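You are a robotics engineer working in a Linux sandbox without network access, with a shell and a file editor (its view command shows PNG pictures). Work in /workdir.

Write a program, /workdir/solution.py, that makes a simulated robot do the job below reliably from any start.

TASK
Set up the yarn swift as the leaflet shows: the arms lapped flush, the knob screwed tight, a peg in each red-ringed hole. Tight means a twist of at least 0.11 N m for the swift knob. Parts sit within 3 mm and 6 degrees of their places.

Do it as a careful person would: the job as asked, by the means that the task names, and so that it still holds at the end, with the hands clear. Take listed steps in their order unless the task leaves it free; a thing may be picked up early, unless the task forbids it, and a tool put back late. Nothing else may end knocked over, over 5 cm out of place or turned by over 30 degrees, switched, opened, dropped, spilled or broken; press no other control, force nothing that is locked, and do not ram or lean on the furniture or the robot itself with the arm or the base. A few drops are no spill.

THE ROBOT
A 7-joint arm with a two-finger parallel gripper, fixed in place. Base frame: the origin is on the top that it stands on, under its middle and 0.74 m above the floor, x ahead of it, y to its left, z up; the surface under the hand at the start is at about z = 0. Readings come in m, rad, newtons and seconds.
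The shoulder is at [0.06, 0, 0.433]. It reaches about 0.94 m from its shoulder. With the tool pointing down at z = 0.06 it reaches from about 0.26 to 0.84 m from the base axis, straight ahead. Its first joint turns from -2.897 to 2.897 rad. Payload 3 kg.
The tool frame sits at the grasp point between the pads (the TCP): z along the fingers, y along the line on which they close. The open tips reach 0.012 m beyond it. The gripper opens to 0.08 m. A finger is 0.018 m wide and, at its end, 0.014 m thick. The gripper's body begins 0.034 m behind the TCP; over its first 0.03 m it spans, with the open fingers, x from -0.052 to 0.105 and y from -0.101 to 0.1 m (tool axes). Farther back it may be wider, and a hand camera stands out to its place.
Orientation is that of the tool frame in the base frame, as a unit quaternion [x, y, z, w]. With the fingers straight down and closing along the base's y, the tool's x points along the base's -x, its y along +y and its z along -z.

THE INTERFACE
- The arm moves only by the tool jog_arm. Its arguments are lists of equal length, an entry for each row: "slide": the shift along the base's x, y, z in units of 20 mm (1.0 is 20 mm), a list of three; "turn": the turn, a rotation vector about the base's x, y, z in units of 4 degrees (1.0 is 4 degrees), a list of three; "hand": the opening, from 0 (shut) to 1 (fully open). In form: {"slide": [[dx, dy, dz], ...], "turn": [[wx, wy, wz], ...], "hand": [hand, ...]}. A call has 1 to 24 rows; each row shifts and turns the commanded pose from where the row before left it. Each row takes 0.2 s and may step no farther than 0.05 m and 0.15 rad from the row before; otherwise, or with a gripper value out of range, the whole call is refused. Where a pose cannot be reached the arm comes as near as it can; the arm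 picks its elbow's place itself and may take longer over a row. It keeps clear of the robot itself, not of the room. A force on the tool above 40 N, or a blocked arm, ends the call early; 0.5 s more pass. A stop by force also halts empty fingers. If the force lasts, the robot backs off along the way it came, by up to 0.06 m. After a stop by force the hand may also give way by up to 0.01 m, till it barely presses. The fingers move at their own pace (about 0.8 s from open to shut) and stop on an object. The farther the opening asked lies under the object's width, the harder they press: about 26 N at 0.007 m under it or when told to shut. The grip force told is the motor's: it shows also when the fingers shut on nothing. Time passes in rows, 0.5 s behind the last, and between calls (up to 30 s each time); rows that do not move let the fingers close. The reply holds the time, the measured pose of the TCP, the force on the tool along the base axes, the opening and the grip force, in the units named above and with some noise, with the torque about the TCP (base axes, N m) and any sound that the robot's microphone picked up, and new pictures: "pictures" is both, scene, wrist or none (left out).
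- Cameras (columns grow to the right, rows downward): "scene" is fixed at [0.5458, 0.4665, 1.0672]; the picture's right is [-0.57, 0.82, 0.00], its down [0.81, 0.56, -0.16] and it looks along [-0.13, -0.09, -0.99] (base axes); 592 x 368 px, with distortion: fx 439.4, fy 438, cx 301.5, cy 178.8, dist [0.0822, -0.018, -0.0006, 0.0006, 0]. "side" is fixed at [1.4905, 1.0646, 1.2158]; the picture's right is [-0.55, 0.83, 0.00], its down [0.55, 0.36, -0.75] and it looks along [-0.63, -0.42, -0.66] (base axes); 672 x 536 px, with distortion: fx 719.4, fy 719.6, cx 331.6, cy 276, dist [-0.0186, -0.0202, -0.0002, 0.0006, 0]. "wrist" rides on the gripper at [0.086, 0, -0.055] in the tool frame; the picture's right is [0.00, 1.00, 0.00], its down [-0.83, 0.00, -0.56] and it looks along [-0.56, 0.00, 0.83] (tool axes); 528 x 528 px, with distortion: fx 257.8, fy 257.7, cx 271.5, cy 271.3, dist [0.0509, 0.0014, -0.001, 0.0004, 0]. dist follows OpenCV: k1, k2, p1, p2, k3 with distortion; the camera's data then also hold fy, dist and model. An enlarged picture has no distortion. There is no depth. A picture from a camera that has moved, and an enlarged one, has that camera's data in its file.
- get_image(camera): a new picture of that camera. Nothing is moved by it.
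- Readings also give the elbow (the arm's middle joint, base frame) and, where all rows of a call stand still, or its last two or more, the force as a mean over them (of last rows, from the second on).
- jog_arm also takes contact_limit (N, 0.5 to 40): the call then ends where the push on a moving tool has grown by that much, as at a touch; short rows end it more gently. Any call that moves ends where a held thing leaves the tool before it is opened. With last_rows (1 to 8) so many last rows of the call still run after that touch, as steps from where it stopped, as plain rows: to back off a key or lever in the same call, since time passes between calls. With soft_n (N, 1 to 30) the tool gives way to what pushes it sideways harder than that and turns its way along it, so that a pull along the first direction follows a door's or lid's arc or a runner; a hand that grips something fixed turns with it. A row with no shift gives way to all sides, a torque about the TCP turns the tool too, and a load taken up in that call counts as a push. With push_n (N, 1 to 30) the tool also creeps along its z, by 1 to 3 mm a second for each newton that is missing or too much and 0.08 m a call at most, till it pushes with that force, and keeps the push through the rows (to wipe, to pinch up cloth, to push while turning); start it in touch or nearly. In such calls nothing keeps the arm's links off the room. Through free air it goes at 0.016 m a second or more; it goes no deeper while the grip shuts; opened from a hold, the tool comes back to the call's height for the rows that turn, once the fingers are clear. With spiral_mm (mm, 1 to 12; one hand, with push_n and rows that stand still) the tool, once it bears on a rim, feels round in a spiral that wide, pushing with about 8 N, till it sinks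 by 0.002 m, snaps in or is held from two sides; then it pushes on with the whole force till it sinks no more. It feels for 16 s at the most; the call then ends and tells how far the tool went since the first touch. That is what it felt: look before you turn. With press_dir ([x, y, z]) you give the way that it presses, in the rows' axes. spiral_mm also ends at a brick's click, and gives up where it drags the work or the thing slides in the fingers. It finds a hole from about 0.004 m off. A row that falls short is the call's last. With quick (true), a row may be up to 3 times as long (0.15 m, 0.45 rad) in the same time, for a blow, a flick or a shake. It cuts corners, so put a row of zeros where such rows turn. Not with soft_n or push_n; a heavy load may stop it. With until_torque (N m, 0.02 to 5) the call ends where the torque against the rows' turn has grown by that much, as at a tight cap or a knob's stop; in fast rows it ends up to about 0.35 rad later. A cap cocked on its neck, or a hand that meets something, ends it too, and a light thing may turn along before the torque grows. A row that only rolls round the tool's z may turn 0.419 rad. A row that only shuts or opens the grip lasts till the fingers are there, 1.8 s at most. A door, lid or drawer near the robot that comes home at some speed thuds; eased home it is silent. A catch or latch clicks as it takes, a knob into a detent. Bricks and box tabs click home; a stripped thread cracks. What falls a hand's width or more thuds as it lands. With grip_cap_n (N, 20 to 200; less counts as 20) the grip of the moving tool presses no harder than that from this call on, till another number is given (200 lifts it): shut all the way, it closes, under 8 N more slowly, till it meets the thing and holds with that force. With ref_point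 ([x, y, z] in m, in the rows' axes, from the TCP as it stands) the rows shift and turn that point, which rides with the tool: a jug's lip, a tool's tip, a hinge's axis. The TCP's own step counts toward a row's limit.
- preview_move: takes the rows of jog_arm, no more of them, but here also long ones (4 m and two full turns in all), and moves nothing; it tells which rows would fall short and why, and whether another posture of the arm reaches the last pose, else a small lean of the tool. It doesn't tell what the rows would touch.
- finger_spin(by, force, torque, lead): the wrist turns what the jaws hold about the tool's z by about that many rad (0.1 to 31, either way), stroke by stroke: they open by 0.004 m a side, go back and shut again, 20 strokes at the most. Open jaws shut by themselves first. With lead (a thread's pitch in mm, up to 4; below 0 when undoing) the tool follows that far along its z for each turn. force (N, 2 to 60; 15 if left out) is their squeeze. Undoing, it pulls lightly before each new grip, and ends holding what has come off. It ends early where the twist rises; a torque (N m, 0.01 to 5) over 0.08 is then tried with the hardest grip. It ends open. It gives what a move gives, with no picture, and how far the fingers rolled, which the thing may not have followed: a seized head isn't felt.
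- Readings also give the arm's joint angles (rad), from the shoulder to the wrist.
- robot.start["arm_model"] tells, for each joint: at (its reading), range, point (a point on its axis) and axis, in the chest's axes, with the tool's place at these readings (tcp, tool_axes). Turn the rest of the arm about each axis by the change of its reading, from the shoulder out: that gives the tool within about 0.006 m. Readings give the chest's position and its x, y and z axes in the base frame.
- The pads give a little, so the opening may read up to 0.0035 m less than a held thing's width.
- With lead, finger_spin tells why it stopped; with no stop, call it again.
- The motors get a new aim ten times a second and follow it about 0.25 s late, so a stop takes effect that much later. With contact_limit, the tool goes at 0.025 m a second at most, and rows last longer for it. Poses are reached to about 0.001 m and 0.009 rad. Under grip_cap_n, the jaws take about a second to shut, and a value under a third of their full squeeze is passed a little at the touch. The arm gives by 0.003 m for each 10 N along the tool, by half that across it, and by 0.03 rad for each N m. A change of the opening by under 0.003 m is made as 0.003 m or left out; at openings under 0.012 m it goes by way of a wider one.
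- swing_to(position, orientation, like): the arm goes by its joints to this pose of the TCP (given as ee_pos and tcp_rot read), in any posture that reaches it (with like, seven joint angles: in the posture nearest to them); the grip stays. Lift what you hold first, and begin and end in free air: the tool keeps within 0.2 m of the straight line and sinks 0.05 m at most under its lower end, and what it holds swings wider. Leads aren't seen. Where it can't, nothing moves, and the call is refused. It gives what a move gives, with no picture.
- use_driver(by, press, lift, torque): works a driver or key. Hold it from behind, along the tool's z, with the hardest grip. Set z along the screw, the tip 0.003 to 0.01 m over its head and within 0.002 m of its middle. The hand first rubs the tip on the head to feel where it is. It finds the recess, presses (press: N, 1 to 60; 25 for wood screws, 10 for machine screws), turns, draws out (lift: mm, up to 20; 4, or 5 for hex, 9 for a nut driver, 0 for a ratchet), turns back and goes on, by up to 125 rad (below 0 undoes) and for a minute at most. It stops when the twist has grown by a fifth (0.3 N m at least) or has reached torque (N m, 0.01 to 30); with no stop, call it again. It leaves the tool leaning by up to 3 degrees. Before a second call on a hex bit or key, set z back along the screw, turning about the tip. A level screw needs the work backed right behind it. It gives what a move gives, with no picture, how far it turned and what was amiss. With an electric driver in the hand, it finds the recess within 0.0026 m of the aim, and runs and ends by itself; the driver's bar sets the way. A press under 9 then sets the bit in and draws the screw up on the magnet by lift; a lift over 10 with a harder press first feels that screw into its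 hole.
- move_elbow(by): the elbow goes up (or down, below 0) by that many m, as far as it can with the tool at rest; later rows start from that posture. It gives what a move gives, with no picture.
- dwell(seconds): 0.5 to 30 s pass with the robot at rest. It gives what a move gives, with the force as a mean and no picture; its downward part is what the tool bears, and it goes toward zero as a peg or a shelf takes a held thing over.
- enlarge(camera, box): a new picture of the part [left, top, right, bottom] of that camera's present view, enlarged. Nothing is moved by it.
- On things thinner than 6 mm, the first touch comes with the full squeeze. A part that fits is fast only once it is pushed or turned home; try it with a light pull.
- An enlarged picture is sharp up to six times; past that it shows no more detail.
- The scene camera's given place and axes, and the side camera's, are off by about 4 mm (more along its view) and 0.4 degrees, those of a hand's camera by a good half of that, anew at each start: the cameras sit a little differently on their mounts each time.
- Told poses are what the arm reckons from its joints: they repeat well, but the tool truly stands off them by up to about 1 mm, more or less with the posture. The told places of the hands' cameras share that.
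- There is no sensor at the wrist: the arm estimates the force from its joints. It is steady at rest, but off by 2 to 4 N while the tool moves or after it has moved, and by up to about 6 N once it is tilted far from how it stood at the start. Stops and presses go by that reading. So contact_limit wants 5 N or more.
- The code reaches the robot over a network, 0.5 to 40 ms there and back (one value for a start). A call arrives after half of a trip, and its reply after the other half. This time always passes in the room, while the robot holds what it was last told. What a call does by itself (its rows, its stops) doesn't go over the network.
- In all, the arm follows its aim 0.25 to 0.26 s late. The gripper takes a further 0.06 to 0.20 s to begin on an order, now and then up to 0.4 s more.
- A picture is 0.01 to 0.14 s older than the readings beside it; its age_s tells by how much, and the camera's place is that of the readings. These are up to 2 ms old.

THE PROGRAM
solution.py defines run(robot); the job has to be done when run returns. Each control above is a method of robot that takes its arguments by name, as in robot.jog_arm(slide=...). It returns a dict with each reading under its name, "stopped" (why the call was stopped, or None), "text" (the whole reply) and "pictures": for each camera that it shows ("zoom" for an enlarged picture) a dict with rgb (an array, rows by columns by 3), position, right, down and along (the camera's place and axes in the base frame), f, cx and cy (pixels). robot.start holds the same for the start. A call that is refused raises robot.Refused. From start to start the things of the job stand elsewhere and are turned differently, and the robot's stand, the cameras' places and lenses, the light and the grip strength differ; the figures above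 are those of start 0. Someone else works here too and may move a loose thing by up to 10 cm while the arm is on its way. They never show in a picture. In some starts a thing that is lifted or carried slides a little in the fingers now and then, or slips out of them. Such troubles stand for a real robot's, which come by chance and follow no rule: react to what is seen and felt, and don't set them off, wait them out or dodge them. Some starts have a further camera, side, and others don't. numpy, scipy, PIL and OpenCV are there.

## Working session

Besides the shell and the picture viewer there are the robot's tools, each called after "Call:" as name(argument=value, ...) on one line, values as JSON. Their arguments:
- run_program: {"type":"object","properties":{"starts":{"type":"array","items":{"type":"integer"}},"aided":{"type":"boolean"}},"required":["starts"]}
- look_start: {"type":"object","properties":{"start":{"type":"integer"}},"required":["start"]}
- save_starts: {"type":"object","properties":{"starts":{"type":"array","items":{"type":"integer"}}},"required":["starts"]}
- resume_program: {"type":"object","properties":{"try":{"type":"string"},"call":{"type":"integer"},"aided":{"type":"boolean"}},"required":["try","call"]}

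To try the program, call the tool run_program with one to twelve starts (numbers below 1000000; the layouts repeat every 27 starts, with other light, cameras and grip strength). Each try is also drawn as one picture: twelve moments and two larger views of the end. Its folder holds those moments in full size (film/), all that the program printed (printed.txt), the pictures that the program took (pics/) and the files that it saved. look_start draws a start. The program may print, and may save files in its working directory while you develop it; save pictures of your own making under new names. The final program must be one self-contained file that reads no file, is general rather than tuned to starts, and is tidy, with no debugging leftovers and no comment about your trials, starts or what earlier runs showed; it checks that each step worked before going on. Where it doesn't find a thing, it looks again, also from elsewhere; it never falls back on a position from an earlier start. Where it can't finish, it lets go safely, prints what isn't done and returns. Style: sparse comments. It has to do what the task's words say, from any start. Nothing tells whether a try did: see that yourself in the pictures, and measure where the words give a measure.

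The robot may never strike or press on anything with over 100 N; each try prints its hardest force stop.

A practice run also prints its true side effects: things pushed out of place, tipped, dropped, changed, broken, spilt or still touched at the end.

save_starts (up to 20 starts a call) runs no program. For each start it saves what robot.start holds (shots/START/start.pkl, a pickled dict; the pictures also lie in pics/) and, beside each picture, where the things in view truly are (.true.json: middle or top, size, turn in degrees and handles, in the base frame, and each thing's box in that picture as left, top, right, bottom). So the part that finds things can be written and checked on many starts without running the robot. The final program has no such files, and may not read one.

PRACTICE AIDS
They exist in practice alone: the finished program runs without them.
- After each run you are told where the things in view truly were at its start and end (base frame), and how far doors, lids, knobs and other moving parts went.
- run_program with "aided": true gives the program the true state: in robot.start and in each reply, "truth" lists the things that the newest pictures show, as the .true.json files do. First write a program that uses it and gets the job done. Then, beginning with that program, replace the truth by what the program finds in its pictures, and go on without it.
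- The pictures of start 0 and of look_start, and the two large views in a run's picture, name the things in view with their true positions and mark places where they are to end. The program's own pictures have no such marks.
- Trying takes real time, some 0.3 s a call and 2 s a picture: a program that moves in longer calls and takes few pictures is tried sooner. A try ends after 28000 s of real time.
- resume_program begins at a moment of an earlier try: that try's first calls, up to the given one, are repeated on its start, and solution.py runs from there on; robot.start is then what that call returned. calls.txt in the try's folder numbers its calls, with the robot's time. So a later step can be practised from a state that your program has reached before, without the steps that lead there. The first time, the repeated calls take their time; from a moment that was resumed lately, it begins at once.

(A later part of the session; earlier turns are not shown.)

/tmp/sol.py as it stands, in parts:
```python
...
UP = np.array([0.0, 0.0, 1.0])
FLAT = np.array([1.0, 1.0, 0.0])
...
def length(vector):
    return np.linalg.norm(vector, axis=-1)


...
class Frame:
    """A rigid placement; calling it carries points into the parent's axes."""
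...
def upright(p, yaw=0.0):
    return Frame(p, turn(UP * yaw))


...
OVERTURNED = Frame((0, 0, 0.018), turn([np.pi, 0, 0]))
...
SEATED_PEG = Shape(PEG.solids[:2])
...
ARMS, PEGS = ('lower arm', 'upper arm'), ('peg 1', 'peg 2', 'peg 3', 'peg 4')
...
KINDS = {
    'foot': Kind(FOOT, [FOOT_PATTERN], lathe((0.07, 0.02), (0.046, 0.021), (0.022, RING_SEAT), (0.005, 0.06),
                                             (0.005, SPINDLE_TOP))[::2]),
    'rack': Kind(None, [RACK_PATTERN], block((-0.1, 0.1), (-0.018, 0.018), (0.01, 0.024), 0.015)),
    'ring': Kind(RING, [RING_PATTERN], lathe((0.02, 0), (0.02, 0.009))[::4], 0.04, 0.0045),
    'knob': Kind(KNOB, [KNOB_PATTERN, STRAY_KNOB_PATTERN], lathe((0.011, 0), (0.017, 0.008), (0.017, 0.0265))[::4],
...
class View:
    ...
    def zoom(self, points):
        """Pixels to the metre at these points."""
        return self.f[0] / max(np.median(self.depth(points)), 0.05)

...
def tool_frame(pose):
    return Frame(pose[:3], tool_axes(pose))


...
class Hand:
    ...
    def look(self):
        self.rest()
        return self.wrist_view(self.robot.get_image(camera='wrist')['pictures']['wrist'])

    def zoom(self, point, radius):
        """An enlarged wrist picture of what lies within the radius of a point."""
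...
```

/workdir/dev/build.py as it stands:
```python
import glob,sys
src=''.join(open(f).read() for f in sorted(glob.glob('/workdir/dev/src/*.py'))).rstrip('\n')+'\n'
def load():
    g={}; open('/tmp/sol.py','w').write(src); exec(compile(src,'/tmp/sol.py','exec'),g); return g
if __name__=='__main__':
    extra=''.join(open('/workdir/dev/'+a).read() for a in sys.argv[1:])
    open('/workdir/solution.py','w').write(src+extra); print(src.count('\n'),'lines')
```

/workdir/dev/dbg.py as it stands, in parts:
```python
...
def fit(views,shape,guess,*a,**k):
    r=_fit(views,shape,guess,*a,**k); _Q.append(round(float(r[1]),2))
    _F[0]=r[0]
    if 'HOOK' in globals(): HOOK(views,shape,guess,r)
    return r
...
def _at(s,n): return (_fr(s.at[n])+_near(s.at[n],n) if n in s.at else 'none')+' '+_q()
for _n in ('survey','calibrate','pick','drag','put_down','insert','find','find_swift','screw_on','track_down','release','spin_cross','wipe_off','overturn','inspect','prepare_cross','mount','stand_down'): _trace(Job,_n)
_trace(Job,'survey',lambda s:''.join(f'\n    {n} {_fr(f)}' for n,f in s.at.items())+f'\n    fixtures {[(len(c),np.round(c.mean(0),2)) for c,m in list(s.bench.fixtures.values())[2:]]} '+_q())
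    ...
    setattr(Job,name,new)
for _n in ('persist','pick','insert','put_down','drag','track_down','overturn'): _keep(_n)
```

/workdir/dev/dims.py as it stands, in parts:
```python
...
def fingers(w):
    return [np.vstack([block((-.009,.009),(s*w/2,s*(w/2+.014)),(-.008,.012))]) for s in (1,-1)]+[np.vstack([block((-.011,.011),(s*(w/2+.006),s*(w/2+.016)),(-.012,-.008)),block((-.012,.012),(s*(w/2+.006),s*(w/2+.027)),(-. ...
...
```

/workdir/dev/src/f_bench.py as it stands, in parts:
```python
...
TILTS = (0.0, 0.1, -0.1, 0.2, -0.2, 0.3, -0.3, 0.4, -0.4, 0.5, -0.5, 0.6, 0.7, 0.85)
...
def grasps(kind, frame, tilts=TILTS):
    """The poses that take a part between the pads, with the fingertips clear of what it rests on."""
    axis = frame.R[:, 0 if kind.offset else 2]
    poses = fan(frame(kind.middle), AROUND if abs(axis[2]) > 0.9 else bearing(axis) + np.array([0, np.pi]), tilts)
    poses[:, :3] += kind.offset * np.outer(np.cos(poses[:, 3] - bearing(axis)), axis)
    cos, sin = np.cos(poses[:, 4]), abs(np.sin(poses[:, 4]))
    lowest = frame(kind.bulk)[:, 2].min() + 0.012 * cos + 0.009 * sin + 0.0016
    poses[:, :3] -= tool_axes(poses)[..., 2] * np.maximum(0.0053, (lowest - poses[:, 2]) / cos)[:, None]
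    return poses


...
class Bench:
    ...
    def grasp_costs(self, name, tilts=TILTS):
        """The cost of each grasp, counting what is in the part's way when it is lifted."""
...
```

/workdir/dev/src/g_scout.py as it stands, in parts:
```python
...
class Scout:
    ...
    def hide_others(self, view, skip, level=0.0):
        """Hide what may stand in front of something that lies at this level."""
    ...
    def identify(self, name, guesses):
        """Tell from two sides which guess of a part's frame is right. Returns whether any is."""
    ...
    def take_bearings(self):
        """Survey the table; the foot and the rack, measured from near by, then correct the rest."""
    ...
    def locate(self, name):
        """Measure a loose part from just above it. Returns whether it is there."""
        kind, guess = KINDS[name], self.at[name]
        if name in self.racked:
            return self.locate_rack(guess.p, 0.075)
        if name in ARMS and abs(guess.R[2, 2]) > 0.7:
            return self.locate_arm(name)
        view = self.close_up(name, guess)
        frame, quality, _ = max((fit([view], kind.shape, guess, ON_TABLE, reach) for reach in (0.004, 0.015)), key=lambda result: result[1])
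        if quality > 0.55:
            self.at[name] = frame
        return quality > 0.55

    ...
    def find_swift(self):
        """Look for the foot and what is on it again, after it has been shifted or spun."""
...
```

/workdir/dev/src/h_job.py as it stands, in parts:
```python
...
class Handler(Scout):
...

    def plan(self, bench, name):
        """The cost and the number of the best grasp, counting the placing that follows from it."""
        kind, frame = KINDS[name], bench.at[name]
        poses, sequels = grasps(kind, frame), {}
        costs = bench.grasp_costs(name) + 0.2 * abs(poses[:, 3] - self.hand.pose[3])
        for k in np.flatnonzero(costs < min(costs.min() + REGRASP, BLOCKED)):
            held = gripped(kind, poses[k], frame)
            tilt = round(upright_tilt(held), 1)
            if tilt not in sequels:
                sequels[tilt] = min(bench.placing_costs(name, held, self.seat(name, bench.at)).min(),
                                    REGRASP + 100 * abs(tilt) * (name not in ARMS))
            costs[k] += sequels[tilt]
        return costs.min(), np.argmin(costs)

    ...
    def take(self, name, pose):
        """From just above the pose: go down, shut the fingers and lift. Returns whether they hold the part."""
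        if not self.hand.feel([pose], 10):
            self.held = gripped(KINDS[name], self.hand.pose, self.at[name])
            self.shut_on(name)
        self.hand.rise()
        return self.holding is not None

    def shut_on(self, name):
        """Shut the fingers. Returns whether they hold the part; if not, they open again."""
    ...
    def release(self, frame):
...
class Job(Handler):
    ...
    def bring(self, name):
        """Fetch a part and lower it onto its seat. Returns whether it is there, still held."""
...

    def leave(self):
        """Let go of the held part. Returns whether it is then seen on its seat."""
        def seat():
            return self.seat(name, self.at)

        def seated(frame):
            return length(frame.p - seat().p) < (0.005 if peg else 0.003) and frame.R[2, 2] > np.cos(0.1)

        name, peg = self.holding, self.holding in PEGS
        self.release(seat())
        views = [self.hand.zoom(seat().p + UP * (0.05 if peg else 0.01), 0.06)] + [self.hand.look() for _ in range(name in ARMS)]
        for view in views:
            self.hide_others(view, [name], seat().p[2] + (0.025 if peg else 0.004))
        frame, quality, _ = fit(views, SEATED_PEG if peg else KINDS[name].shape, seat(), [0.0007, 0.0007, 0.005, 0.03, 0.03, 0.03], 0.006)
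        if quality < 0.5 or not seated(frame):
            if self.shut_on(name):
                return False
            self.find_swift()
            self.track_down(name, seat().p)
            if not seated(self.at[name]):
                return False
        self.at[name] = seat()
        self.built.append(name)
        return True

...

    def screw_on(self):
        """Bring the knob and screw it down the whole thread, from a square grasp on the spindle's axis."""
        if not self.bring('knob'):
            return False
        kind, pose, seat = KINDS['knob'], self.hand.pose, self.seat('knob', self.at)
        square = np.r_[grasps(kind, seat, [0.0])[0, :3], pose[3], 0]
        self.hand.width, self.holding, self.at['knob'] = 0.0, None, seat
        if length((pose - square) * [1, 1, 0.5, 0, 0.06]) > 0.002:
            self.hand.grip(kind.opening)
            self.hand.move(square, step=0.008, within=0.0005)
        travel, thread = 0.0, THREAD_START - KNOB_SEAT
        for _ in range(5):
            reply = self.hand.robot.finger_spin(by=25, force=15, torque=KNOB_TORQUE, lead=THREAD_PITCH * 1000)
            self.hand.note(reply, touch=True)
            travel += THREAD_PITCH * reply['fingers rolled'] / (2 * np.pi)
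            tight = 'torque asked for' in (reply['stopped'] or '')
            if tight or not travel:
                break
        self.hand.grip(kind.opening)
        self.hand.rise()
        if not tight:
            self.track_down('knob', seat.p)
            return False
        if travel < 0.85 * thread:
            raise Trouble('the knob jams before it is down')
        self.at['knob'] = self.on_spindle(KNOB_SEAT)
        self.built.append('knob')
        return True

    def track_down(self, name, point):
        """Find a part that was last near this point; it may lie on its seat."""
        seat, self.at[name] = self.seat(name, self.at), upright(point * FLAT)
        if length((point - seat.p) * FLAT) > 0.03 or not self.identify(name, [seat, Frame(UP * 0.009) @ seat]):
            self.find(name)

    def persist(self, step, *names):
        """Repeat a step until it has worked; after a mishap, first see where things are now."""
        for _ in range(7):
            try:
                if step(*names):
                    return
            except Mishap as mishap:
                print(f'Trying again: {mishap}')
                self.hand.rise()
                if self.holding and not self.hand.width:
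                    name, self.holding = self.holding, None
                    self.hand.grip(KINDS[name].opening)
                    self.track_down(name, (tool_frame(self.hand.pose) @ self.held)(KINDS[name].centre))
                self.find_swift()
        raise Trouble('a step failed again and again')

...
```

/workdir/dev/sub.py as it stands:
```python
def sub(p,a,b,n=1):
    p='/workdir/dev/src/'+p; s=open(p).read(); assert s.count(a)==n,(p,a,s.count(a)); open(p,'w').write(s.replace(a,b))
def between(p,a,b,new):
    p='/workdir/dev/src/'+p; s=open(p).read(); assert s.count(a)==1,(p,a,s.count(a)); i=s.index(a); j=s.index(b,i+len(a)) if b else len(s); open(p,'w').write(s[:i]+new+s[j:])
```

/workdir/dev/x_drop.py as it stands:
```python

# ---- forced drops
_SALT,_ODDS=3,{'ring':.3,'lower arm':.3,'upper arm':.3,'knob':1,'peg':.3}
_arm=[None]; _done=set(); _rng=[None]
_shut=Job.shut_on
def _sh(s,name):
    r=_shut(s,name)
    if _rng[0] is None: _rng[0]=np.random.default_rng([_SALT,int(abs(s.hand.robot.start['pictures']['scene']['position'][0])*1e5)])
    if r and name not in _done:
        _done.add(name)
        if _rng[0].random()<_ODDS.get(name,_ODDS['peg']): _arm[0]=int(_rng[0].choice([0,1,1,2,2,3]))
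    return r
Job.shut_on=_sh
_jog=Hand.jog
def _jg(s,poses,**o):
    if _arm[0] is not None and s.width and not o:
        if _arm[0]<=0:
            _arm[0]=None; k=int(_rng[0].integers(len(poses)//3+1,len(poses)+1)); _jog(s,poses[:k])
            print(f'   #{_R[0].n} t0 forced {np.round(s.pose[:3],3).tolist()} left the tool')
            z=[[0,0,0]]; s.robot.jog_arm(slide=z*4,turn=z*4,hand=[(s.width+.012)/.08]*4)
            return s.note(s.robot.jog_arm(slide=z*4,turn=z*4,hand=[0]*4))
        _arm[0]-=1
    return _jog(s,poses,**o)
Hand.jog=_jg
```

```bash
cd /workdir/dev; cat > p.py <<'E'
from sub import *
sub('f_bench.py',"AROUND if abs(axis[2]) > 0.9 else","AROUND if abs(axis[2]) > 0.99 else")
sub('g_scout.py',"        if name in ARMS and abs(guess.R[2, 2]) > 0.7:","        if name in ARMS and abs(guess.R[2, 2]) > 0.7 and length((guess.p - self.at['foot'].p) * FLAT) > 0.01:")
sub('h_job.py','''    def plan(self, bench, name):''','''    def seated(self, name, frame):
        return length(frame.p - self.seat(name, self.at).p) < (0.005 if name in PEGS else 0.003) and frame.R[2, 2] > np.cos(0.1)

    def find(self, name):
        """A part that was last over its seat may have fallen onto it."""
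        if name in self.at and KINDS[name].width:
            seat = self.seat(name, self.at)
            if length((self.at[name].p - seat.p) * FLAT) < 0.03 and self.identify(name, [seat, Frame(UP * 0.009) @ seat]):
                return
        super().find(name)

    def plan(self, bench, name):''')
between('h_job.py','''    def leave(self):''','''    def screw_on(self):''','''    def leave(self):
        """Let go of the held part and see where it then lies; take it again if it stands askew."""
        name, peg = self.holding, self.holding in PEGS
        seat = self.seat(name, self.at)
        self.release(seat)
        views = [self.hand.zoom(seat.p + UP * (0.05 if peg else 0.01), 0.06)] + [self.hand.look() for _ in range(name in ARMS)]
        for view in views:
            self.hide_others(view, [name], seat.p[2] + (0.025 if peg else 0.004))
        frame, quality, _ = fit(views, SEATED_PEG if peg else KINDS[name].shape, seat, [0.0007, 0.0007, 0.005, 0.03, 0.03, 0.03], 0.006)
        if (quality < 0.5 or not self.seated(name, frame)) and not self.shut_on(name):
            self.find_swift()
            self.find(name)

    def mount(self, *names):
        """Seat the one of these parts that is easiest to take. Returns whether one is seen on its seat."""
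        def seated():
            return [name for name in names if name in self.at and self.seated(name, self.at[name])]

        if not seated() and self.bring(self.holding or min(names, key=lambda name: self.bench.grasp_costs(name, TILTS[::3]).min())):
            self.leave()
        self.built += seated()
        return bool(seated())

''')
sub('h_job.py',"            self.track_down('knob', seat.p)\n","            self.find('knob')\n")
between('h_job.py','''    def track_down(self, name, point):''','''    def persist(''','')
sub('h_job.py',"""                    self.track_down(name, (tool_frame(self.hand.pose) @ self.held)(KINDS[name].centre))
""","""                    self.at[name] = upright((tool_frame(self.hand.pose) @ self.held)(KINDS[name].centre) * FLAT)
                    self.find(name)
""")
E
python3 p.py; sed -i "s/'screw_on','track_down',/'screw_on',/; s/'drag','track_down','overturn'/'drag','find','overturn'/" dbg.py; grep -n "shut_on" -B3 -A3 src/h_job.py | sed -n 1,5p; grep -n "def release" -A10 src/h_job.py
```

```text
98-        """From just above the pose: go down, shut the fingers and lift. Returns whether they hold the part."""
99-        if not self.hand.feel([pose], 10):
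100-            self.held = gripped(KINDS[name], self.hand.pose, self.at[name])
101:            self.shut_on(name)
102-        self.hand.rise()
116:    def release(self, frame):
117-        name, self.holding = self.holding, None
118-        self.at[name] = frame
119-        if name in PEGS and self.held(KINDS[name].middle)[2] > 0.0085 and frame.R[2, 2] > 0.9:
120-            self.wipe_off(name, frame.R[:, 0])
121-        else:
122-            self.hand.grip(KINDS[name].opening)
123-        self.hand.rise()
124-
125-    def wipe_off(self, peg, along):
126-        """A peg whose head has slid down to the pads can cling to one; let its hole pull it off."""
```

```bash
cd /workdir/dev; cat > p.py <<'E'
from sub import *
sub('h_job.py','''see where it then lies; take it again if it stands askew."""''','''see where it then lies, unless it clings to the fingers."""''')
E
python3 p.py
sed -i "s/^_SALT,_ODDS=.*/_SALT,_ODDS=4,{'ring':.2,'lower arm':.8,'upper arm':1,'knob':.3,'peg':.15}/; s/choice(\[0,1,1,2,2,3\])/choice([1,2,2,3,3])/" x_drop.py; python3 build.py dbg.py x_drop.py
```

```text
1724 lines
```

Call:
run_program(starts=[3,15,22,24,25,26,34,0,9,11,16,23], aided=true)

```text
start 3: the program ran to its end; ended at 663 s after 360 calls; force stops 0; side effects: none; picture: runs/037_start3/film.png
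truly, at the start (base frame, m): swift foot middle [0.484, 0.024, 0.041], turned 153.0 degrees; thrust ring middle [0.696, 0.033, 0.005], turned -50.0 degrees; swift arm middle [0.36, -0.183, 0.009], turned -31.0 degrees; swift arm middle [0.225, -0.25, 0.009], turned 140.0 degrees; yarn peg middle [0.631, 0.136, 0.057], turned 45.0 degrees; yarn peg middle [0.663, 0.168, 0.057], turned 45.0 degrees; yarn peg middle [0.695, 0.2, 0.057], turned 45.0 degrees; yarn peg middle [0.727, 0.232, 0.057], turned 45.0 degrees; swift knob middle [0.689, -0.064, 0.014], turned 159.0 degrees; leaflet middle [0.323, 0.265, 0.133], turned 56.0 degrees
truly, at the end (base frame, m): swift foot middle [0.483, 0.022, 0.041], turned 149.0 degrees; thrust ring middle [0.483, 0.022, 0.045], turned -48.0 degrees; swift arm middle [0.483, 0.022, 0.058], turned -86.0 degrees; swift arm middle [0.483, 0.022, 0.058], turned -176.0 degrees; yarn peg middle [0.494, -0.118, 0.1], turned 101.0 degrees; yarn peg middle [0.472, 0.161, 0.1], turned 90.0 degrees; yarn peg middle [0.343, 0.011, 0.1], turned 40.0 degrees; yarn peg middle [0.623, 0.033, 0.1], turned 0.0 degrees; swift knob middle [0.483, 0.022, 0.082], turned 154.0 degrees; leaflet middle [0.323, 0.265, 0.133], turned 56.0 degrees

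start 15: the program ran to its end; ended at 858 s after 492 calls; force stops 0; side effects: none; picture: runs/037_start15/film.png
truly, at the start (base frame, m): swift foot middle [0.392, 0.361, 0.041], turned -127.0 degrees; thrust ring middle [0.242, 0.419, 0.005], turned 38.0 degrees; swift arm middle [0.644, 0.345, 0.009], turned 109.0 degrees; swift arm middle [0.803, 0.275, 0.009], turned -77.0 degrees; yarn peg middle [0.207, 0.3, 0.057], turned -180.0 degrees; yarn peg middle [0.162, 0.3, 0.057], turned -180.0 degrees; yarn peg middle [0.117, 0.3, 0.057], turned -180.0 degrees; yarn peg middle [0.072, 0.3, 0.057], turned -180.0 degrees; swift knob middle [0.112, 0.382, 0.014], turned -92.0 degrees; lantern cane middle [-0.12, 0.379, 0.047], turned -180.0 degrees; lantern cane middle [-0.12, 0.417, 0.047], turned -180.0 degrees; lantern cane middle [-0.12, 0.341, 0.047], turned -180.0 degrees; lantern cane middle [-0.12, 0.455, 0.047], turned -180.0 degrees; lantern cane middle [-0.12, 0.303, 0.047], turned -180.0 degrees; lantern cane middle [-0.12, 0.265, 0.047], turned -180.0 degrees; knurled nut middle [-0.21, 0.28, 0.009], turned -180.0 degrees
truly, at the end (base frame, m): swift foot middle [0.392, 0.361, 0.041], turned -127.0 degrees; thrust ring middle [0.392, 0.361, 0.045], turned 38.0 degrees; swift arm middle [0.392, 0.361, 0.058], turned 53.0 degrees; swift arm middle [0.392, 0.361, 0.058], turned -37.0 degrees; yarn peg middle [0.307, 0.249, 0.1], turned 38.0 degrees; yarn peg middle [0.476, 0.472, 0.1], turned -157.0 degrees; yarn peg middle [0.503, 0.276, 0.1], turned 102.0 degrees; yarn peg middle [0.28, 0.446, 0.1], turned -108.0 degrees; swift knob middle [0.392, 0.361, 0.082], turned -142.0 degrees

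start 22: the program ran to its end; ended at 667 s after 373 calls; force stops 0; side effects: none; picture: runs/037_start22/film.png
truly, at the start (base frame, m): swift foot middle [0.333, 0.249, 0.041], turned 135.0 degrees; thrust ring middle [0.502, 0.28, 0.005], turned 70.0 degrees; swift arm middle [0.652, 0.311, 0.009], turned -112.0 degrees; swift arm middle [0.787, 0.279, 0.009], turned -89.0 degrees; yarn peg middle [0.207, 0.3, 0.057], turned -180.0 degrees; yarn peg middle [0.162, 0.3, 0.057], turned -180.0 degrees; yarn peg middle [0.117, 0.3, 0.057], turned -180.0 degrees; yarn peg middle [0.072, 0.3, 0.057], turned -180.0 degrees; swift knob middle [0.383, 0.4, 0.014], turned -58.0 degrees; leaflet middle [0.44, -0.019, 0.133], turned -180.0 degrees
truly, at the end (base frame, m): swift foot middle [0.333, 0.247, 0.041], turned 134.0 degrees; thrust ring middle [0.333, 0.247, 0.045], turned 67.0 degrees; swift arm middle [0.333, 0.246, 0.058], turned -136.0 degrees; swift arm middle [0.333, 0.246, 0.058], turned -46.0 degrees; yarn peg middle [0.233, 0.149, 0.1], turned -146.0 degrees; yarn peg middle [0.434, 0.343, 0.1], turned -166.0 degrees; yarn peg middle [0.431, 0.146, 0.1], turned 88.0 degrees; yarn peg middle [0.235, 0.346, 0.1], turned -117.0 degrees; swift knob middle [0.333, 0.247, 0.082], turned -64.0 degrees

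start 24: the program ran to its end; ended at 905 s after 527 calls; force stops 0; side effects: none; picture: runs/037_start24/film.png
truly, at the start (base frame, m): swift foot middle [0.279, -0.339, 0.041], turned 37.0 degrees; thrust ring middle [0.652, -0.427, 0.005], turned 91.0 degrees; swift arm middle [0.109, -0.31, 0.009], turned -96.0 degrees; swift arm middle [-0.01, -0.342, 0.009], turned 101.0 degrees; yarn peg middle [0.593, -0.3, 0.057], turned 0.0 degrees; yarn peg middle [0.638, -0.3, 0.057], turned 0.0 degrees; yarn peg middle [0.683, -0.3, 0.057], turned 0.0 degrees; yarn peg middle [0.728, -0.3, 0.057], turned 0.0 degrees; swift knob middle [0.724, -0.441, 0.014], turned -59.0 degrees; leaflet middle [0.384, -0.029, 0.133], turned 0.0 degrees; potted geranium middle [0.51, 0.35, 0.11], turned -90.0 degrees
truly, at the end (base frame, m): swift foot middle [0.321, -0.274, 0.041], turned 35.0 degrees; thrust ring middle [0.321, -0.274, 0.045], turned 81.0 degrees; swift arm middle [0.321, -0.274, 0.058], turned -45.0 degrees; swift arm middle [0.321, -0.274, 0.058], turned 45.0 degrees; yarn peg middle [0.419, -0.374, 0.1], turned -47.0 degrees; yarn peg middle [0.222, -0.175, 0.1], turned 135.0 degrees; yarn peg middle [0.419, -0.175, 0.1], turned 45.0 degrees; yarn peg middle [0.222, -0.373, 0.1], turned -2.0 degrees; swift knob middle [0.321, -0.274, 0.082], turned -102.0 degrees

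start 25: the program ran to its end; ended at 759 s after 415 calls; force stops 0; side effects: none; picture: runs/037_start25/film.png
truly, at the start (base frame, m): swift foot middle [0.414, -0.136, 0.041], turned 90.0 degrees; thrust ring middle [0.604, -0.005, 0.005], turned -81.0 degrees; swift arm middle [0.653, -0.276, 0.009], turned -113.0 degrees; swift arm middle [0.769, -0.375, 0.009], turned -127.0 degrees; yarn peg middle [0.324, 0.03, 0.057], turned 135.0 degrees; yarn peg middle [0.292, 0.062, 0.057], turned 135.0 degrees; yarn peg middle [0.26, 0.094, 0.057], turned 135.0 degrees; yarn peg middle [0.228, 0.125, 0.057], turned 135.0 degrees; swift knob middle [0.307, 0.257, 0.014], turned 62.0 degrees; lantern cane middle [0.202, 0.371, 0.047], turned 135.0 degrees; lantern cane middle [0.175, 0.344, 0.047], turned 135.0 degrees; lantern cane middle [0.148, 0.317, 0.047], turned 135.0 degrees; lantern cane middle [0.121, 0.291, 0.047], turned 135.0 degrees
truly, at the end (base frame, m): swift foot middle [0.439, -0.085, 0.041], turned 90.0 degrees; thrust ring middle [0.438, -0.085, 0.045], turned -23.0 degrees; swift arm middle [0.438, -0.085, 0.058], turned -150.0 degrees; swift arm middle [0.438, -0.085, 0.058], turned -60.0 degrees; yarn peg middle [0.317, -0.155, 0.1], turned 165.0 degrees; yarn peg middle [0.559, -0.015, 0.1], turned -173.0 degrees; yarn peg middle [0.508, -0.207, 0.1], turned 114.0 degrees; yarn peg middle [0.368, 0.036, 0.1], turned 55.0 degrees; swift knob middle [0.439, -0.085, 0.082], turned 77.0 degrees

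start 26: the program ran to its end; ended at 983 s after 534 calls; force stops 0; side effects: none; picture: runs/037_start26/film.png
truly, at the start (base frame, m): swift foot middle [0.44, 0.355, 0.041], turned -153.0 degrees; thrust ring middle [0.573, 0.451, 0.005], turned 5.0 degrees; swift arm middle [0.377, 0.151, 0.009], turned 2.0 degrees; swift arm middle [0.32, 0.012, 0.009], turned 169.0 degrees; yarn peg middle [0.35, 0.543, 0.057], turned 90.0 degrees; yarn peg middle [0.35, 0.588, 0.057], turned 90.0 degrees; yarn peg middle [0.35, 0.633, 0.057], turned 90.0 degrees; yarn peg middle [0.35, 0.678, 0.057], turned 90.0 degrees; swift knob middle [0.471, 0.535, 0.014], turned 166.0 degrees; leaflet middle [0.137, 0.441, 0.133], turned 105.0 degrees; potted geranium middle [-0.3, 0.46, 0.11], turned 0.0 degrees
truly, at the end (base frame, m): swift foot middle [0.441, 0.354, 0.041], turned -155.0 degrees; thrust ring middle [0.441, 0.354, 0.045], turned 2.0 degrees; swift arm middle [0.441, 0.354, 0.058], turned -38.0 degrees; swift arm middle [0.441, 0.354, 0.058], turned -128.0 degrees; yarn peg middle [0.551, 0.267, 0.1], turned 143.0 degrees; yarn peg middle [0.331, 0.44, 0.1], turned 142.0 degrees; yarn peg middle [0.354, 0.243, 0.1], turned 93.0 degrees; yarn peg middle [0.527, 0.464, 0.1], turned 52.0 degrees; swift knob middle [0.441, 0.354, 0.082], turned -4.0 degrees; leaflet middle [0.137, 0.441, 0.133], turned 105.0 degrees

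start 34: the program ran to its end; ended at 814 s after 471 calls; force stops 0; side effects: none; picture: runs/037_start34/film.png
truly, at the start (base frame, m): swift foot middle [0.549, 0.216, 0.041], turned -46.0 degrees; thrust ring middle [0.034, 0.403, 0.005], turned -154.0 degrees; swift arm middle [0.525, 0.443, 0.009], turned -166.0 degrees; swift arm middle [0.819, 0.275, 0.009], turned -97.0 degrees; yarn peg middle [0.207, 0.3, 0.057], turned -180.0 degrees; yarn peg middle [0.162, 0.3, 0.057], turned -180.0 degrees; yarn peg middle [0.117, 0.3, 0.057], turned -180.0 degrees; yarn peg middle [0.072, 0.3, 0.057], turned -180.0 degrees; swift knob middle [0.368, 0.282, 0.014], turned -160.0 degrees; lantern cane middle [-0.12, 0.417, 0.047], turned -180.0 degrees; lantern cane middle [-0.12, 0.455, 0.047], turned -180.0 degrees; lantern cane middle [-0.12, 0.379, 0.047], turned -180.0 degrees; lantern cane middle [-0.12, 0.341, 0.047], turned -180.0 degrees; lantern cane middle [-0.12, 0.303, 0.047], turned -180.0 degrees; lantern cane middle [-0.12, 0.265, 0.047], turned -180.0 degrees; knurled nut middle [-0.21, 0.28, 0.009], turned -180.0 degrees
truly, at the end (base frame, m): swift foot middle [0.549, 0.216, 0.041], turned -47.0 degrees; thrust ring middle [0.55, 0.216, 0.045], turned -164.0 degrees; swift arm middle [0.549, 0.216, 0.058], turned -143.0 degrees; swift arm middle [0.549, 0.216, 0.058], turned -53.0 degrees; yarn peg middle [0.437, 0.131, 0.1], turned 37.0 degrees; yarn peg middle [0.66, 0.301, 0.1], turned -174.0 degrees; yarn peg middle [0.634, 0.104, 0.1], turned -94.0 degrees; yarn peg middle [0.464, 0.327, 0.1], turned -160.0 degrees; swift knob middle [0.549, 0.216, 0.082], turned -152.0 degrees

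start 0: the program ran to its end; ended at 646 s after 345 calls; force stops 0; side effects: none; picture: runs/037_start0/film.png
truly, at the start (base frame, m): swift foot middle [0.271, 0.42, 0.041], turned -177.0 degrees; thrust ring middle [0.298, 0.211, 0.005], turned 130.0 degrees; swift arm middle [0.558, 0.277, 0.009], turned 110.0 degrees; swift arm middle [0.714, 0.339, 0.009], turned -76.0 degrees; yarn peg middle [0.207, 0.3, 0.057], turned -180.0 degrees; yarn peg middle [0.162, 0.3, 0.057], turned -180.0 degrees; yarn peg middle [0.117, 0.3, 0.057], turned -180.0 degrees; yarn peg middle [0.072, 0.3, 0.057], turned -180.0 degrees; swift knob middle [0.075, 0.481, 0.014], turned 54.0 degrees; lantern cane middle [-0.12, 0.417, 0.047], turned -180.0 degrees; lantern cane middle [-0.12, 0.379, 0.047], turned -180.0 degrees; lantern cane middle [-0.12, 0.455, 0.047], turned -180.0 degrees; lantern cane middle [-0.12, 0.341, 0.047], turned -180.0 degrees; lantern cane middle [-0.12, 0.303, 0.047], turned -180.0 degrees; lantern cane middle [-0.12, 0.265, 0.047], turned -180.0 degrees
truly, at the end (base frame, m): swift foot middle [0.271, 0.42, 0.041], turned -177.0 degrees; thrust ring middle [0.271, 0.419, 0.045], turned 154.0 degrees; swift arm middle [0.271, 0.419, 0.058], turned 15.0 degrees; swift arm middle [0.271, 0.42, 0.058], turned -76.0 degrees; yarn peg middle [0.136, 0.384, 0.1], turned -177.0 degrees; yarn peg middle [0.407, 0.454, 0.1], turned -134.0 degrees; yarn peg middle [0.305, 0.284, 0.1], turned 63.0 degrees; yarn peg middle [0.237, 0.555, 0.1], turned -165.0 degrees; swift knob middle [0.271, 0.42, 0.082], turned 19.0 degrees

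start 9: the program ran to its end; ended at 878 s after 501 calls; force stops 0; side effects: none; picture: runs/037_start9/film.png
truly, at the start (base frame, m): 
truly, at the end (base frame, m): swift foot middle [0.482, -0.074, 0.041], turned 93.0 degrees; thrust ring middle [0.483, -0.074, 0.045], turned 67.0 degrees; swift arm middle [0.482, -0.074, 0.058], turned 15.0 degrees; swift arm middle [0.482, -0.074, 0.058], turned -75.0 degrees; yarn peg middle [0.346, -0.109, 0.1], turned 180.0 degrees; yarn peg middle [0.617, -0.038, 0.1], turned -170.0 degrees; yarn peg middle [0.518, -0.21, 0.1], turned 100.0 degrees; yarn peg middle [0.446, 0.061, 0.1], turned -150.0 degrees; swift knob middle [0.482, -0.074, 0.082], turned 166.0 degrees

start 11: the program ran to its end; ended at 809 s after 454 calls; force stops 0; side effects: none; picture: runs/037_start11/film.png
truly, at the start (base frame, m): swift foot middle [0.364, -0.175, 0.041], turned 112.0 degrees; thrust ring middle [0.67, 0.014, 0.005], turned 3.0 degrees; swift arm middle [0.144, -0.276, 0.009], turned -38.0 degrees; swift arm middle [0.255, -0.273, 0.009], turned 133.0 degrees; yarn peg middle [0.631, 0.136, 0.057], turned 45.0 degrees; yarn peg middle [0.663, 0.168, 0.057], turned 45.0 degrees; yarn peg middle [0.695, 0.2, 0.057], turned 45.0 degrees; yarn peg middle [0.726, 0.232, 0.057], turned 45.0 degrees; swift knob middle [0.816, 0.115, 0.014], turned 17.0 degrees
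truly, at the end (base frame, m): swift foot middle [0.363, -0.174, 0.041], turned 110.0 degrees; thrust ring middle [0.363, -0.173, 0.045], turned 2.0 degrees; swift arm middle [0.362, -0.174, 0.058], turned -46.0 degrees; swift arm middle [0.362, -0.174, 0.058], turned -136.0 degrees; yarn peg middle [0.459, -0.275, 0.1], turned -40.0 degrees; yarn peg middle [0.265, -0.072, 0.1], turned 158.0 degrees; yarn peg middle [0.464, -0.077, 0.1], turned 38.0 degrees; yarn peg middle [0.261, -0.27, 0.1], turned 88.0 degrees; swift knob middle [0.363, -0.174, 0.082], turned -11.0 degrees

start 16: the program ran to its end; ended at 800 s after 441 calls; force stops 0; side effects: none; picture: runs/037_start16/film.png
truly, at the start (base frame, m): swift foot middle [0.538, -0.082, 0.041], turned -157.0 degrees; thrust ring middle [0.51, 0.091, 0.005], turned 142.0 degrees; swift arm middle [0.739, -0.226, 0.009], turned -152.0 degrees; swift arm middle [0.774, -0.386, 0.009], turned -129.0 degrees; yarn peg middle [0.43, 0.065, 0.057], turned 135.0 degrees; yarn peg middle [0.398, 0.097, 0.057], turned 135.0 degrees; yarn peg middle [0.366, 0.129, 0.057], turned 135.0 degrees; yarn peg middle [0.334, 0.161, 0.057], turned 135.0 degrees; swift knob middle [0.371, -0.014, 0.014], turned 42.0 degrees; leaflet middle [0.378, -0.318, 0.133], turned 140.0 degrees
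truly, at the end (base frame, m): swift foot middle [0.536, -0.082, 0.041], turned -162.0 degrees; thrust ring middle [0.537, -0.082, 0.045], turned 116.0 degrees; swift arm middle [0.536, -0.083, 0.058], turned -176.0 degrees; swift arm middle [0.536, -0.083, 0.058], turned -85.0 degrees; yarn peg middle [0.397, -0.094, 0.1], turned 179.0 degrees; yarn peg middle [0.676, -0.072, 0.1], turned -169.0 degrees; yarn peg middle [0.548, -0.222, 0.1], turned 89.0 degrees; yarn peg middle [0.524, 0.057, 0.1], turned 138.0 degrees; swift knob middle [0.536, -0.082, 0.082], turned 48.0 degrees

start 23: the program ran to its end; ended at 955 s after 566 calls; force stops 0; side effects: none; picture: runs/037_start23/film.png
truly, at the start (base frame, m): swift foot middle [0.234, 0.457, 0.041], turned 90.0 degrees; thrust ring middle [0.382, 0.328, 0.005], turned -92.0 degrees; swift arm middle [0.3, 0.184, 0.009], turned -162.0 degrees; swift arm middle [0.334, -0.02, 0.009], turned 174.0 degrees; yarn peg middle [0.3, 0.593, 0.057], turned 90.0 degrees; yarn peg middle [0.3, 0.638, 0.057], turned 90.0 degrees; yarn peg middle [0.3, 0.683, 0.057], turned 90.0 degrees; yarn peg middle [0.3, 0.728, 0.057], turned 90.0 degrees; swift knob middle [0.488, 0.718, 0.014], turned -78.0 degrees
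truly, at the end (base frame, m): swift foot middle [0.234, 0.457, 0.041], turned 89.0 degrees; thrust ring middle [0.234, 0.457, 0.045], turned -102.0 degrees; swift arm middle [0.234, 0.456, 0.058], turned -143.0 degrees; swift arm middle [0.234, 0.456, 0.058], turned -53.0 degrees; yarn peg middle [0.149, 0.568, 0.1], turned 115.0 degrees; yarn peg middle [0.318, 0.345, 0.1], turned 142.0 degrees; yarn peg middle [0.345, 0.541, 0.1], turned 38.0 degrees; yarn peg middle [0.122, 0.372, 0.1], turned 37.0 degrees; swift knob middle [0.234, 0.457, 0.082], turned -110.0 degrees; leaflet middle [-0.033, 0.434, 0.133], turned 91.0 degrees
```

```bash
cd /workdir/dev; python3 st.py 037 | sed 's/no-identify#[0-9]* /x/g; s/|peg [1-4]#[0-9]* /p/g; s/SLID#[0-9]*\[[^]]*\]/S/g; s/\[[0-9., -]*\]//g'
```

```text
037_start0 |ring#46 |lower arm#84 DROP#107 find(lower arm)#112 |upper arm#125 DROP#149 find(upper arm)#154 |knob#169 ppppcalls 345 t 646.4 cpu 73
037_start11 |ring#51 |lower arm#91 |upper arm#133 DROP#151 find(upper arm)#156 |upper arm#177 |knob#219 DROP#237 find(knob)#242 |knob#266 ppS ppcalls 454 t 809.4 cpu 100
037_start15 find(rack)#47 |ring#54 |lower arm#94 S |upper arm#135 inspect(upper arm)#135 spin_cross()#145 drag(upper arm)#145 inspect(upper arm)#155 DROP#182 find(upper arm)#187 |upper arm#212 DROP#233 find(upper arm)#236 |upper arm#258 |knob#297 pDROP#351 S S wipe_off(peg 4)#375 pppcalls 492 t 857.6 cpu 114
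037_start16 |ring#48 |lower arm#88 DROP#106 find(lower arm)#111 |lower arm#134 S |upper arm#173 inspect(upper arm)#173 spin_cross()#181 drag(upper arm)#181 inspect(upper arm)#192 DROP#226 find(upper arm)#231 |knob#247 ppppDROP#407 S wipe_off(peg 4)#429 calls 441 t 799.6 cpu 107
037_start22 |ring#45 |lower arm#85 |upper arm#126 DROP#151 find(upper arm)#156 |knob#171 S DROP#193 S pppDROP#307 S wipe_off(peg 2)#324 pcalls 373 t 667.1 cpu 77
037_start23 |ring#47 DROP#66 find(ring)#71 |lower arm#93 DROP#111 find(lower arm)#114 |lower arm#134 spin_cross()#141 drag(lower arm)#141 no-locate#156 find(lower arm)#156 DROP#188 find(lower arm)#193 |lower arm#213 DROP#231 find(lower arm)#234 |lower arm#254 |upper arm#295 DROP#316 find(upper arm)#321 |upper arm#344 |knob#389 ppppcalls 566 t 954.7 cpu 126
037_start24 MOVED(swift foot)#11 find(foot)#33 |ring#74 |lower arm#112 DROP#137 find(lower arm)#142 |upper arm#155 put_down()#173 |upper arm#180 DROP#194 find(upper arm)#199 |upper arm#220 put_down()#237 |upper arm#242 |knob#280 pDROP#338 find(peg 1)#343 ppppS wipe_off(peg 4)#514 calls 527 t 904.9 cpu 99
037_start25 MOVED(swift foot)#17 find(foot)#40 |ring#78 |lower arm#118 DROP#140 find(lower arm)#145 |upper arm#159 inspect(upper arm)#159 spin_cross()#168 drag(upper arm)#168 inspect(upper arm)#178 DROP#205 find(upper arm)#210 |knob#226 ppDROP#314 S wipe_off(peg 2)#331 ppcalls 415 t 759.0 cpu 88
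037_start26 |ring#42 DROP#65 find(ring)#70 |lower arm#91 DROP#115 find(lower arm)#120 |upper arm#133 DROP#158 find(upper arm)#163 |knob#180 MOVED(swift knob)#198 DROP#198 find(knob)#201 |knob#221 inspect(knob)#221 spin_cross()#228 put_down()#242 find(knob)#253 |knob#266 inspect(knob)#266 spin_cross()#269 put_down()#284 MOVED(swift knob)#293 find(knob)#295 |knob#308 inspect(knob)#308 spin_cross()#311 put_down()#326 find(knob)#337 x|knob#360 ppppcalls 534 t 983.0 cpu 148
037_start3 |ring#49 DROP#74 find(ring)#77 |lower arm#100 DROP#119 find(lower arm)#124 |upper arm#138 S DROP#166 find(upper arm)#171 |knob#187 ppppcalls 360 t 662.6 cpu 78
037_start34 |ring#49 |lower arm#89 DROP#114 find(lower arm)#119 |upper arm#132 DROP#151 find(upper arm)#154 |upper arm#175 DROP#194 find(upper arm)#197 |upper arm#223 |knob#265 DROP#287 S ppS wipe_off(peg 3)#381 ppcalls 471 t 814.2 cpu 94
037_start9 find(rack)#7 |ring#47 DROP#61 find(ring)#64 |ring#84 |lower arm#124 DROP#148 find(lower arm)#153 |upper arm#166 DROP#187 find(upper arm)#192 |upper arm#216 |knob#259 ppppDROP#415 find(peg 4)#420 pS wipe_off(peg 4)#488 calls 501 t 878.1 cpu 105
```

```bash
cd /workdir/dev; cat > x_flip.py <<'E'

def _w(s):
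    s.take_bearings(); s.persist(s.mount,'ring'); s.persist(s.prepare_cross)
    a,b=ARMS; s.at[a],s.at[b]=s.at[b]@OVERTURNED,s.at[a]@OVERTURNED
    for arm in ARMS: s.persist(s.mount,arm)
_work=_w
E
python3 build.py dbg.py x_flip.py;  sed -n '/#198 t/,/#400/p' ../runs/037_start26/log.txt | grep "identify\|plan\|measure_held" | sed 's/pose.*//' | cut -c1-170 | head -24
```

```text
1724 lines
 identify['knob'] #214 -> True [510.2 578.1  26.6] y-122.3 t[0.1 0.2] up [ 0.0013  0.0039 -1.    ] truth [0.51, 0.578, 0.014] y93.0 t180 q0.85
  plan knob 460.2 [0.5069 0.5787 0.0166 2.9671 0.6   ] cpu 0.8
   plan knob 460.2 [0.5066 0.5792 0.0166 2.9671 0.6   ] cpu 0.8
  plan knob 460.2 [0.5066 0.5792 0.0166 2.9671 0.6   ] cpu 0.8
   identify['knob'] #266 -> True [450.2 575.6  26.6] y-130.9 t[-0.3 -0.3] up [-0.0051 -0.0051 -1.    ] truth [0.45, 0.575, 0.014] y-116.0 t180 q0.89
  plan knob 456.4 [ 0.4534  0.5728  0.0166 -0.6981  0.7   ] cpu 0.7
   plan knob 456.1 [ 0.4533  0.5733  0.0166 -0.6981  0.7   ] cpu 0.7
  plan knob 456.1 [ 0.4533  0.5733  0.0166 -0.6981  0.7   ] cpu 0.8
   identify['knob'] #308 -> True [443.8 593.2  17. ] y-20.0 t[-53.8  19.6] up [-0.9394  0.3428  0.    ] truth [0.432, 0.598, 0.017] y70.0 t90 q0.78
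  plan knob 362.3 [0.4292 0.5985 0.0223 2.7917 0.1   ] cpu 0.1
   plan knob 361.8 [0.4298 0.5989 0.0223 2.7873 0.1   ] cpu 0.1
  plan knob 361.8 [0.4298 0.5989 0.0223 2.7873 0.1   ] cpu 0.1
   identify['knob'] #350 -> False none q0.39
   identify['knob'] #360 -> True [539.4 434.3  17.1] y42.8 t[ 43.6 -37.2] up [ 0.7608 -0.6489 -0.0065] truth [0.55, 0.425, 0.016] y-130.0 t90 q0.93
  plan knob 36.2 [ 0.5531  0.4227  0.0214 -0.7062  0.6   ] cpu 0.2
  measure_held[] #381 -> True [12.5 -0.3 14.1] up [-47.    0.1] q[0.94] 
  plan peg 1 6.3 [0.3498 0.5428 0.0783 1.5708 0.    ] cpu 2.5
  measure_held[] #419 -> True [ 0.   0.2 68.8] up [ 0.  -0.4] q[0.96] 
  plan peg 2 6.1 [0.3501 0.5884 0.0783 1.5708 0.    ] cpu 3.1
  measure_held[] #452 -> True [-0.5  0.1 70.1] up [ 0.1 -0.4] q[0.96] 
  plan peg 4 6.0 [0.3502 0.6782 0.0783 1.5708 0.    ] cpu 2.6
  measure_held[] #485 -> True [-0.1  0.1 68.8] up [-0.2 -0.4] q[0.92] 
  plan peg 3 4.7 [0.3499 0.6328 0.0783 0.8727 0.    ] cpu 4.4
  measure_held[] #521 -> True [-0.4 -0.1 69.3] up [ 0.1 -0.2] q[0.95] 
```

Call:
run_program(starts=[0,1,8,10,14,21], aided=true)

```text
start 0: the program ran to its end; ended at 553 s after 333 calls; force stops 1, the hardest at 40 N; side effects: none; picture: runs/038_start0/film.png
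truly, at the start (base frame, m): swift foot middle [0.271, 0.42, 0.041], turned -177.0 degrees; thrust ring middle [0.298, 0.211, 0.005], turned 130.0 degrees; swift arm middle [0.558, 0.277, 0.009], turned 110.0 degrees; swift arm middle [0.714, 0.339, 0.009], turned -76.0 degrees; yarn peg middle [0.207, 0.3, 0.057], turned -180.0 degrees; yarn peg middle [0.162, 0.3, 0.057], turned -180.0 degrees; yarn peg middle [0.117, 0.3, 0.057], turned -180.0 degrees; yarn peg middle [0.072, 0.3, 0.057], turned -180.0 degrees; swift knob middle [0.075, 0.481, 0.014], turned 54.0 degrees; lantern cane middle [-0.12, 0.417, 0.047], turned -180.0 degrees; lantern cane middle [-0.12, 0.379, 0.047], turned -180.0 degrees; lantern cane middle [-0.12, 0.455, 0.047], turned -180.0 degrees; lantern cane middle [-0.12, 0.341, 0.047], turned -180.0 degrees; lantern cane middle [-0.12, 0.303, 0.047], turned -180.0 degrees; lantern cane middle [-0.12, 0.265, 0.047], turned -180.0 degrees
truly, at the end (base frame, m): swift foot middle [0.271, 0.42, 0.041], turned -177.0 degrees; thrust ring middle [0.272, 0.42, 0.045], turned 155.0 degrees; swift arm middle [0.271, 0.419, 0.058], turned 105.0 degrees; swift arm middle [0.271, 0.42, 0.058], turned -165.0 degrees; yarn peg middle [0.207, 0.3, 0.057], turned -180.0 degrees; yarn peg middle [0.162, 0.3, 0.057], turned -180.0 degrees; yarn peg middle [0.117, 0.3, 0.057], turned -180.0 degrees; yarn peg middle [0.072, 0.3, 0.057], turned -180.0 degrees; swift knob middle [0.075, 0.481, 0.014], turned 54.0 degrees

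start 1: the program ran to its end; ended at 167 s after 118 calls; force stops 0; side effects: none; picture: runs/038_start1/film.png
truly, at the start (base frame, m): swift foot middle [0.563, 0.069, 0.041], turned -87.0 degrees; thrust ring middle [0.653, 0.329, 0.005], turned 136.0 degrees; swift arm middle [0.346, -0.088, 0.009], turned 123.0 degrees; swift arm middle [0.265, -0.192, 0.009], turned 147.0 degrees; yarn peg middle [0.631, 0.207, 0.057], turned 45.0 degrees; yarn peg middle [0.663, 0.239, 0.057], turned 45.0 degrees; yarn peg middle [0.695, 0.271, 0.057], turned 45.0 degrees; yarn peg middle [0.726, 0.303, 0.057], turned 45.0 degrees; swift knob middle [0.717, 0.17, 0.014], turned 177.0 degrees
truly, at the end (base frame, m): swift foot middle [0.563, 0.069, 0.041], turned -87.0 degrees; thrust ring middle [0.563, 0.069, 0.045], turned 126.0 degrees; swift arm middle [0.346, -0.088, 0.009], turned 123.0 degrees; swift arm middle [0.271, -0.196, 0.009], turned 147.0 degrees; yarn peg middle [0.631, 0.207, 0.057], turned 45.0 degrees; yarn peg middle [0.663, 0.239, 0.057], turned 45.0 degrees; yarn peg middle [0.695, 0.271, 0.057], turned 45.0 degrees; yarn peg middle [0.726, 0.303, 0.057], turned 45.0 degrees; swift knob middle [0.717, 0.17, 0.014], turned 177.0 degrees
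Trouble('there is no room to put the lower arm down')

start 8: the program ran to its end; ended at 449 s after 271 calls; force stops 0; side effects: none; picture: runs/038_start8/film.png
truly, at the start (base frame, m): swift foot middle [0.414, -0.325, 0.041], turned 50.0 degrees; thrust ring middle [0.222, -0.241, 0.005], turned 48.0 degrees; swift arm middle [0.331, -0.572, 0.009], turned 17.0 degrees; swift arm middle [0.317, -0.696, 0.009], turned 175.0 degrees; yarn peg middle [0.3, -0.107, 0.057], turned 90.0 degrees; yarn peg middle [0.3, -0.062, 0.057], turned 90.0 degrees; yarn peg middle [0.3, -0.017, 0.057], turned 90.0 degrees; yarn peg middle [0.3, 0.028, 0.057], turned 90.0 degrees; swift knob middle [0.252, 0.082, 0.014], turned -42.0 degrees; lantern cane middle [0.455, 0.22, 0.047], turned 90.0 degrees; lantern cane middle [0.417, 0.22, 0.047], turned 90.0 degrees; lantern cane middle [0.379, 0.22, 0.047], turned 90.0 degrees; lantern cane middle [0.303, 0.22, 0.047], turned 90.0 degrees; lantern cane middle [0.265, 0.22, 0.047], turned 90.0 degrees; lantern ring middle [0.42, 0.35, 0.007], turned 90.0 degrees; knurled nut middle [0.28, 0.31, 0.009], turned 90.0 degrees
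truly, at the end (base frame, m): swift foot middle [0.423, -0.375, 0.041], turned 49.0 degrees; thrust ring middle [0.423, -0.375, 0.045], turned 43.0 degrees; swift arm middle [0.33, -0.571, 0.009], turned 17.0 degrees; swift arm middle [0.423, -0.375, 0.058], turned -15.0 degrees; yarn peg middle [0.3, -0.107, 0.057], turned 90.0 degrees; yarn peg middle [0.3, -0.062, 0.057], turned 90.0 degrees; yarn peg middle [0.3, -0.017, 0.057], turned 90.0 degrees; yarn peg middle [0.3, 0.028, 0.057], turned 90.0 degrees; swift knob middle [0.252, 0.082, 0.014], turned -42.0 degrees
Trouble('there is no room to put the upper arm down')

start 10: the program ran to its end; ended at 542 s after 330 calls; force stops 1, the hardest at 40 N; side effects: none; picture: runs/038_start10/film.png
truly, at the start (base frame, m): 
truly, at the end (base frame, m): swift foot middle [0.337, 0.207, 0.041], turned 176.0 degrees; thrust ring middle [0.336, 0.207, 0.045], turned 49.0 degrees; swift arm middle [0.345, -0.005, 0.009], turned 61.0 degrees; swift arm middle [0.336, 0.207, 0.058], turned 35.0 degrees; yarn peg middle [0.35, 0.543, 0.057], turned 90.0 degrees; yarn peg middle [0.35, 0.588, 0.057], turned 90.0 degrees; yarn peg middle [0.35, 0.633, 0.057], turned 90.0 degrees; yarn peg middle [0.35, 0.678, 0.057], turned 90.0 degrees; swift knob middle [0.336, 0.784, 0.014], turned 149.0 degrees
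Trouble('there is no room to put the upper arm down')

start 14: the program ran to its end; ended at 174 s after 115 calls; force stops 0; side effects: none; picture: runs/038_start14/film.png
truly, at the start (base frame, m): swift foot middle [0.268, 0.365, 0.041], turned -158.0 degrees; thrust ring middle [0.409, 0.386, 0.005], turned 68.0 degrees; swift arm middle [0.297, 0.171, 0.009], turned -171.0 degrees; swift arm middle [0.317, 0.042, 0.009], turned -174.0 degrees; yarn peg middle [0.3, 0.593, 0.057], turned 90.0 degrees; yarn peg middle [0.3, 0.638, 0.057], turned 90.0 degrees; yarn peg middle [0.3, 0.683, 0.057], turned 90.0 degrees; yarn peg middle [0.3, 0.728, 0.057], turned 90.0 degrees; swift knob middle [0.411, 0.654, 0.014], turned -90.0 degrees; leaflet middle [0.033, 0.456, 0.133], turned 89.0 degrees
truly, at the end (base frame, m): 
Trouble('there is no room to put the lower arm down')

start 21: the program ran to its end; ended at 525 s after 329 calls; force stops 0; side effects: none; picture: runs/038_start21/film.png
truly, at the start (base frame, m): swift foot middle [0.469, -0.064, 0.041], turned -78.0 degrees; thrust ring middle [0.385, 0.188, 0.005], turned 23.0 degrees; swift arm middle [0.654, -0.19, 0.009], turned 33.0 degrees; swift arm middle [0.747, -0.37, 0.009], turned -141.0 degrees; yarn peg middle [0.359, 0.065, 0.057], turned 135.0 degrees; yarn peg middle [0.327, 0.097, 0.057], turned 135.0 degrees; yarn peg middle [0.295, 0.129, 0.057], turned 135.0 degrees; yarn peg middle [0.263, 0.161, 0.057], turned 135.0 degrees; swift knob middle [0.273, -0.031, 0.014], turned -99.0 degrees
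truly, at the end (base frame, m): swift foot middle [0.469, -0.064, 0.041], turned -78.0 degrees; thrust ring middle [0.47, -0.064, 0.045], turned -17.0 degrees; swift arm middle [0.47, -0.063, 0.058], turned -82.0 degrees; swift arm middle [0.47, -0.063, 0.058], turned 8.0 degrees; yarn peg middle [0.359, 0.065, 0.057], turned 135.0 degrees; yarn peg middle [0.327, 0.097, 0.057], turned 135.0 degrees; yarn peg middle [0.295, 0.129, 0.057], turned 135.0 degrees; yarn peg middle [0.263, 0.161, 0.057], turned 135.0 degrees; swift knob middle [0.273, -0.031, 0.014], turned -99.0 degrees; leaflet middle [0.357, -0.354, 0.133], turned 128.0 degrees
```

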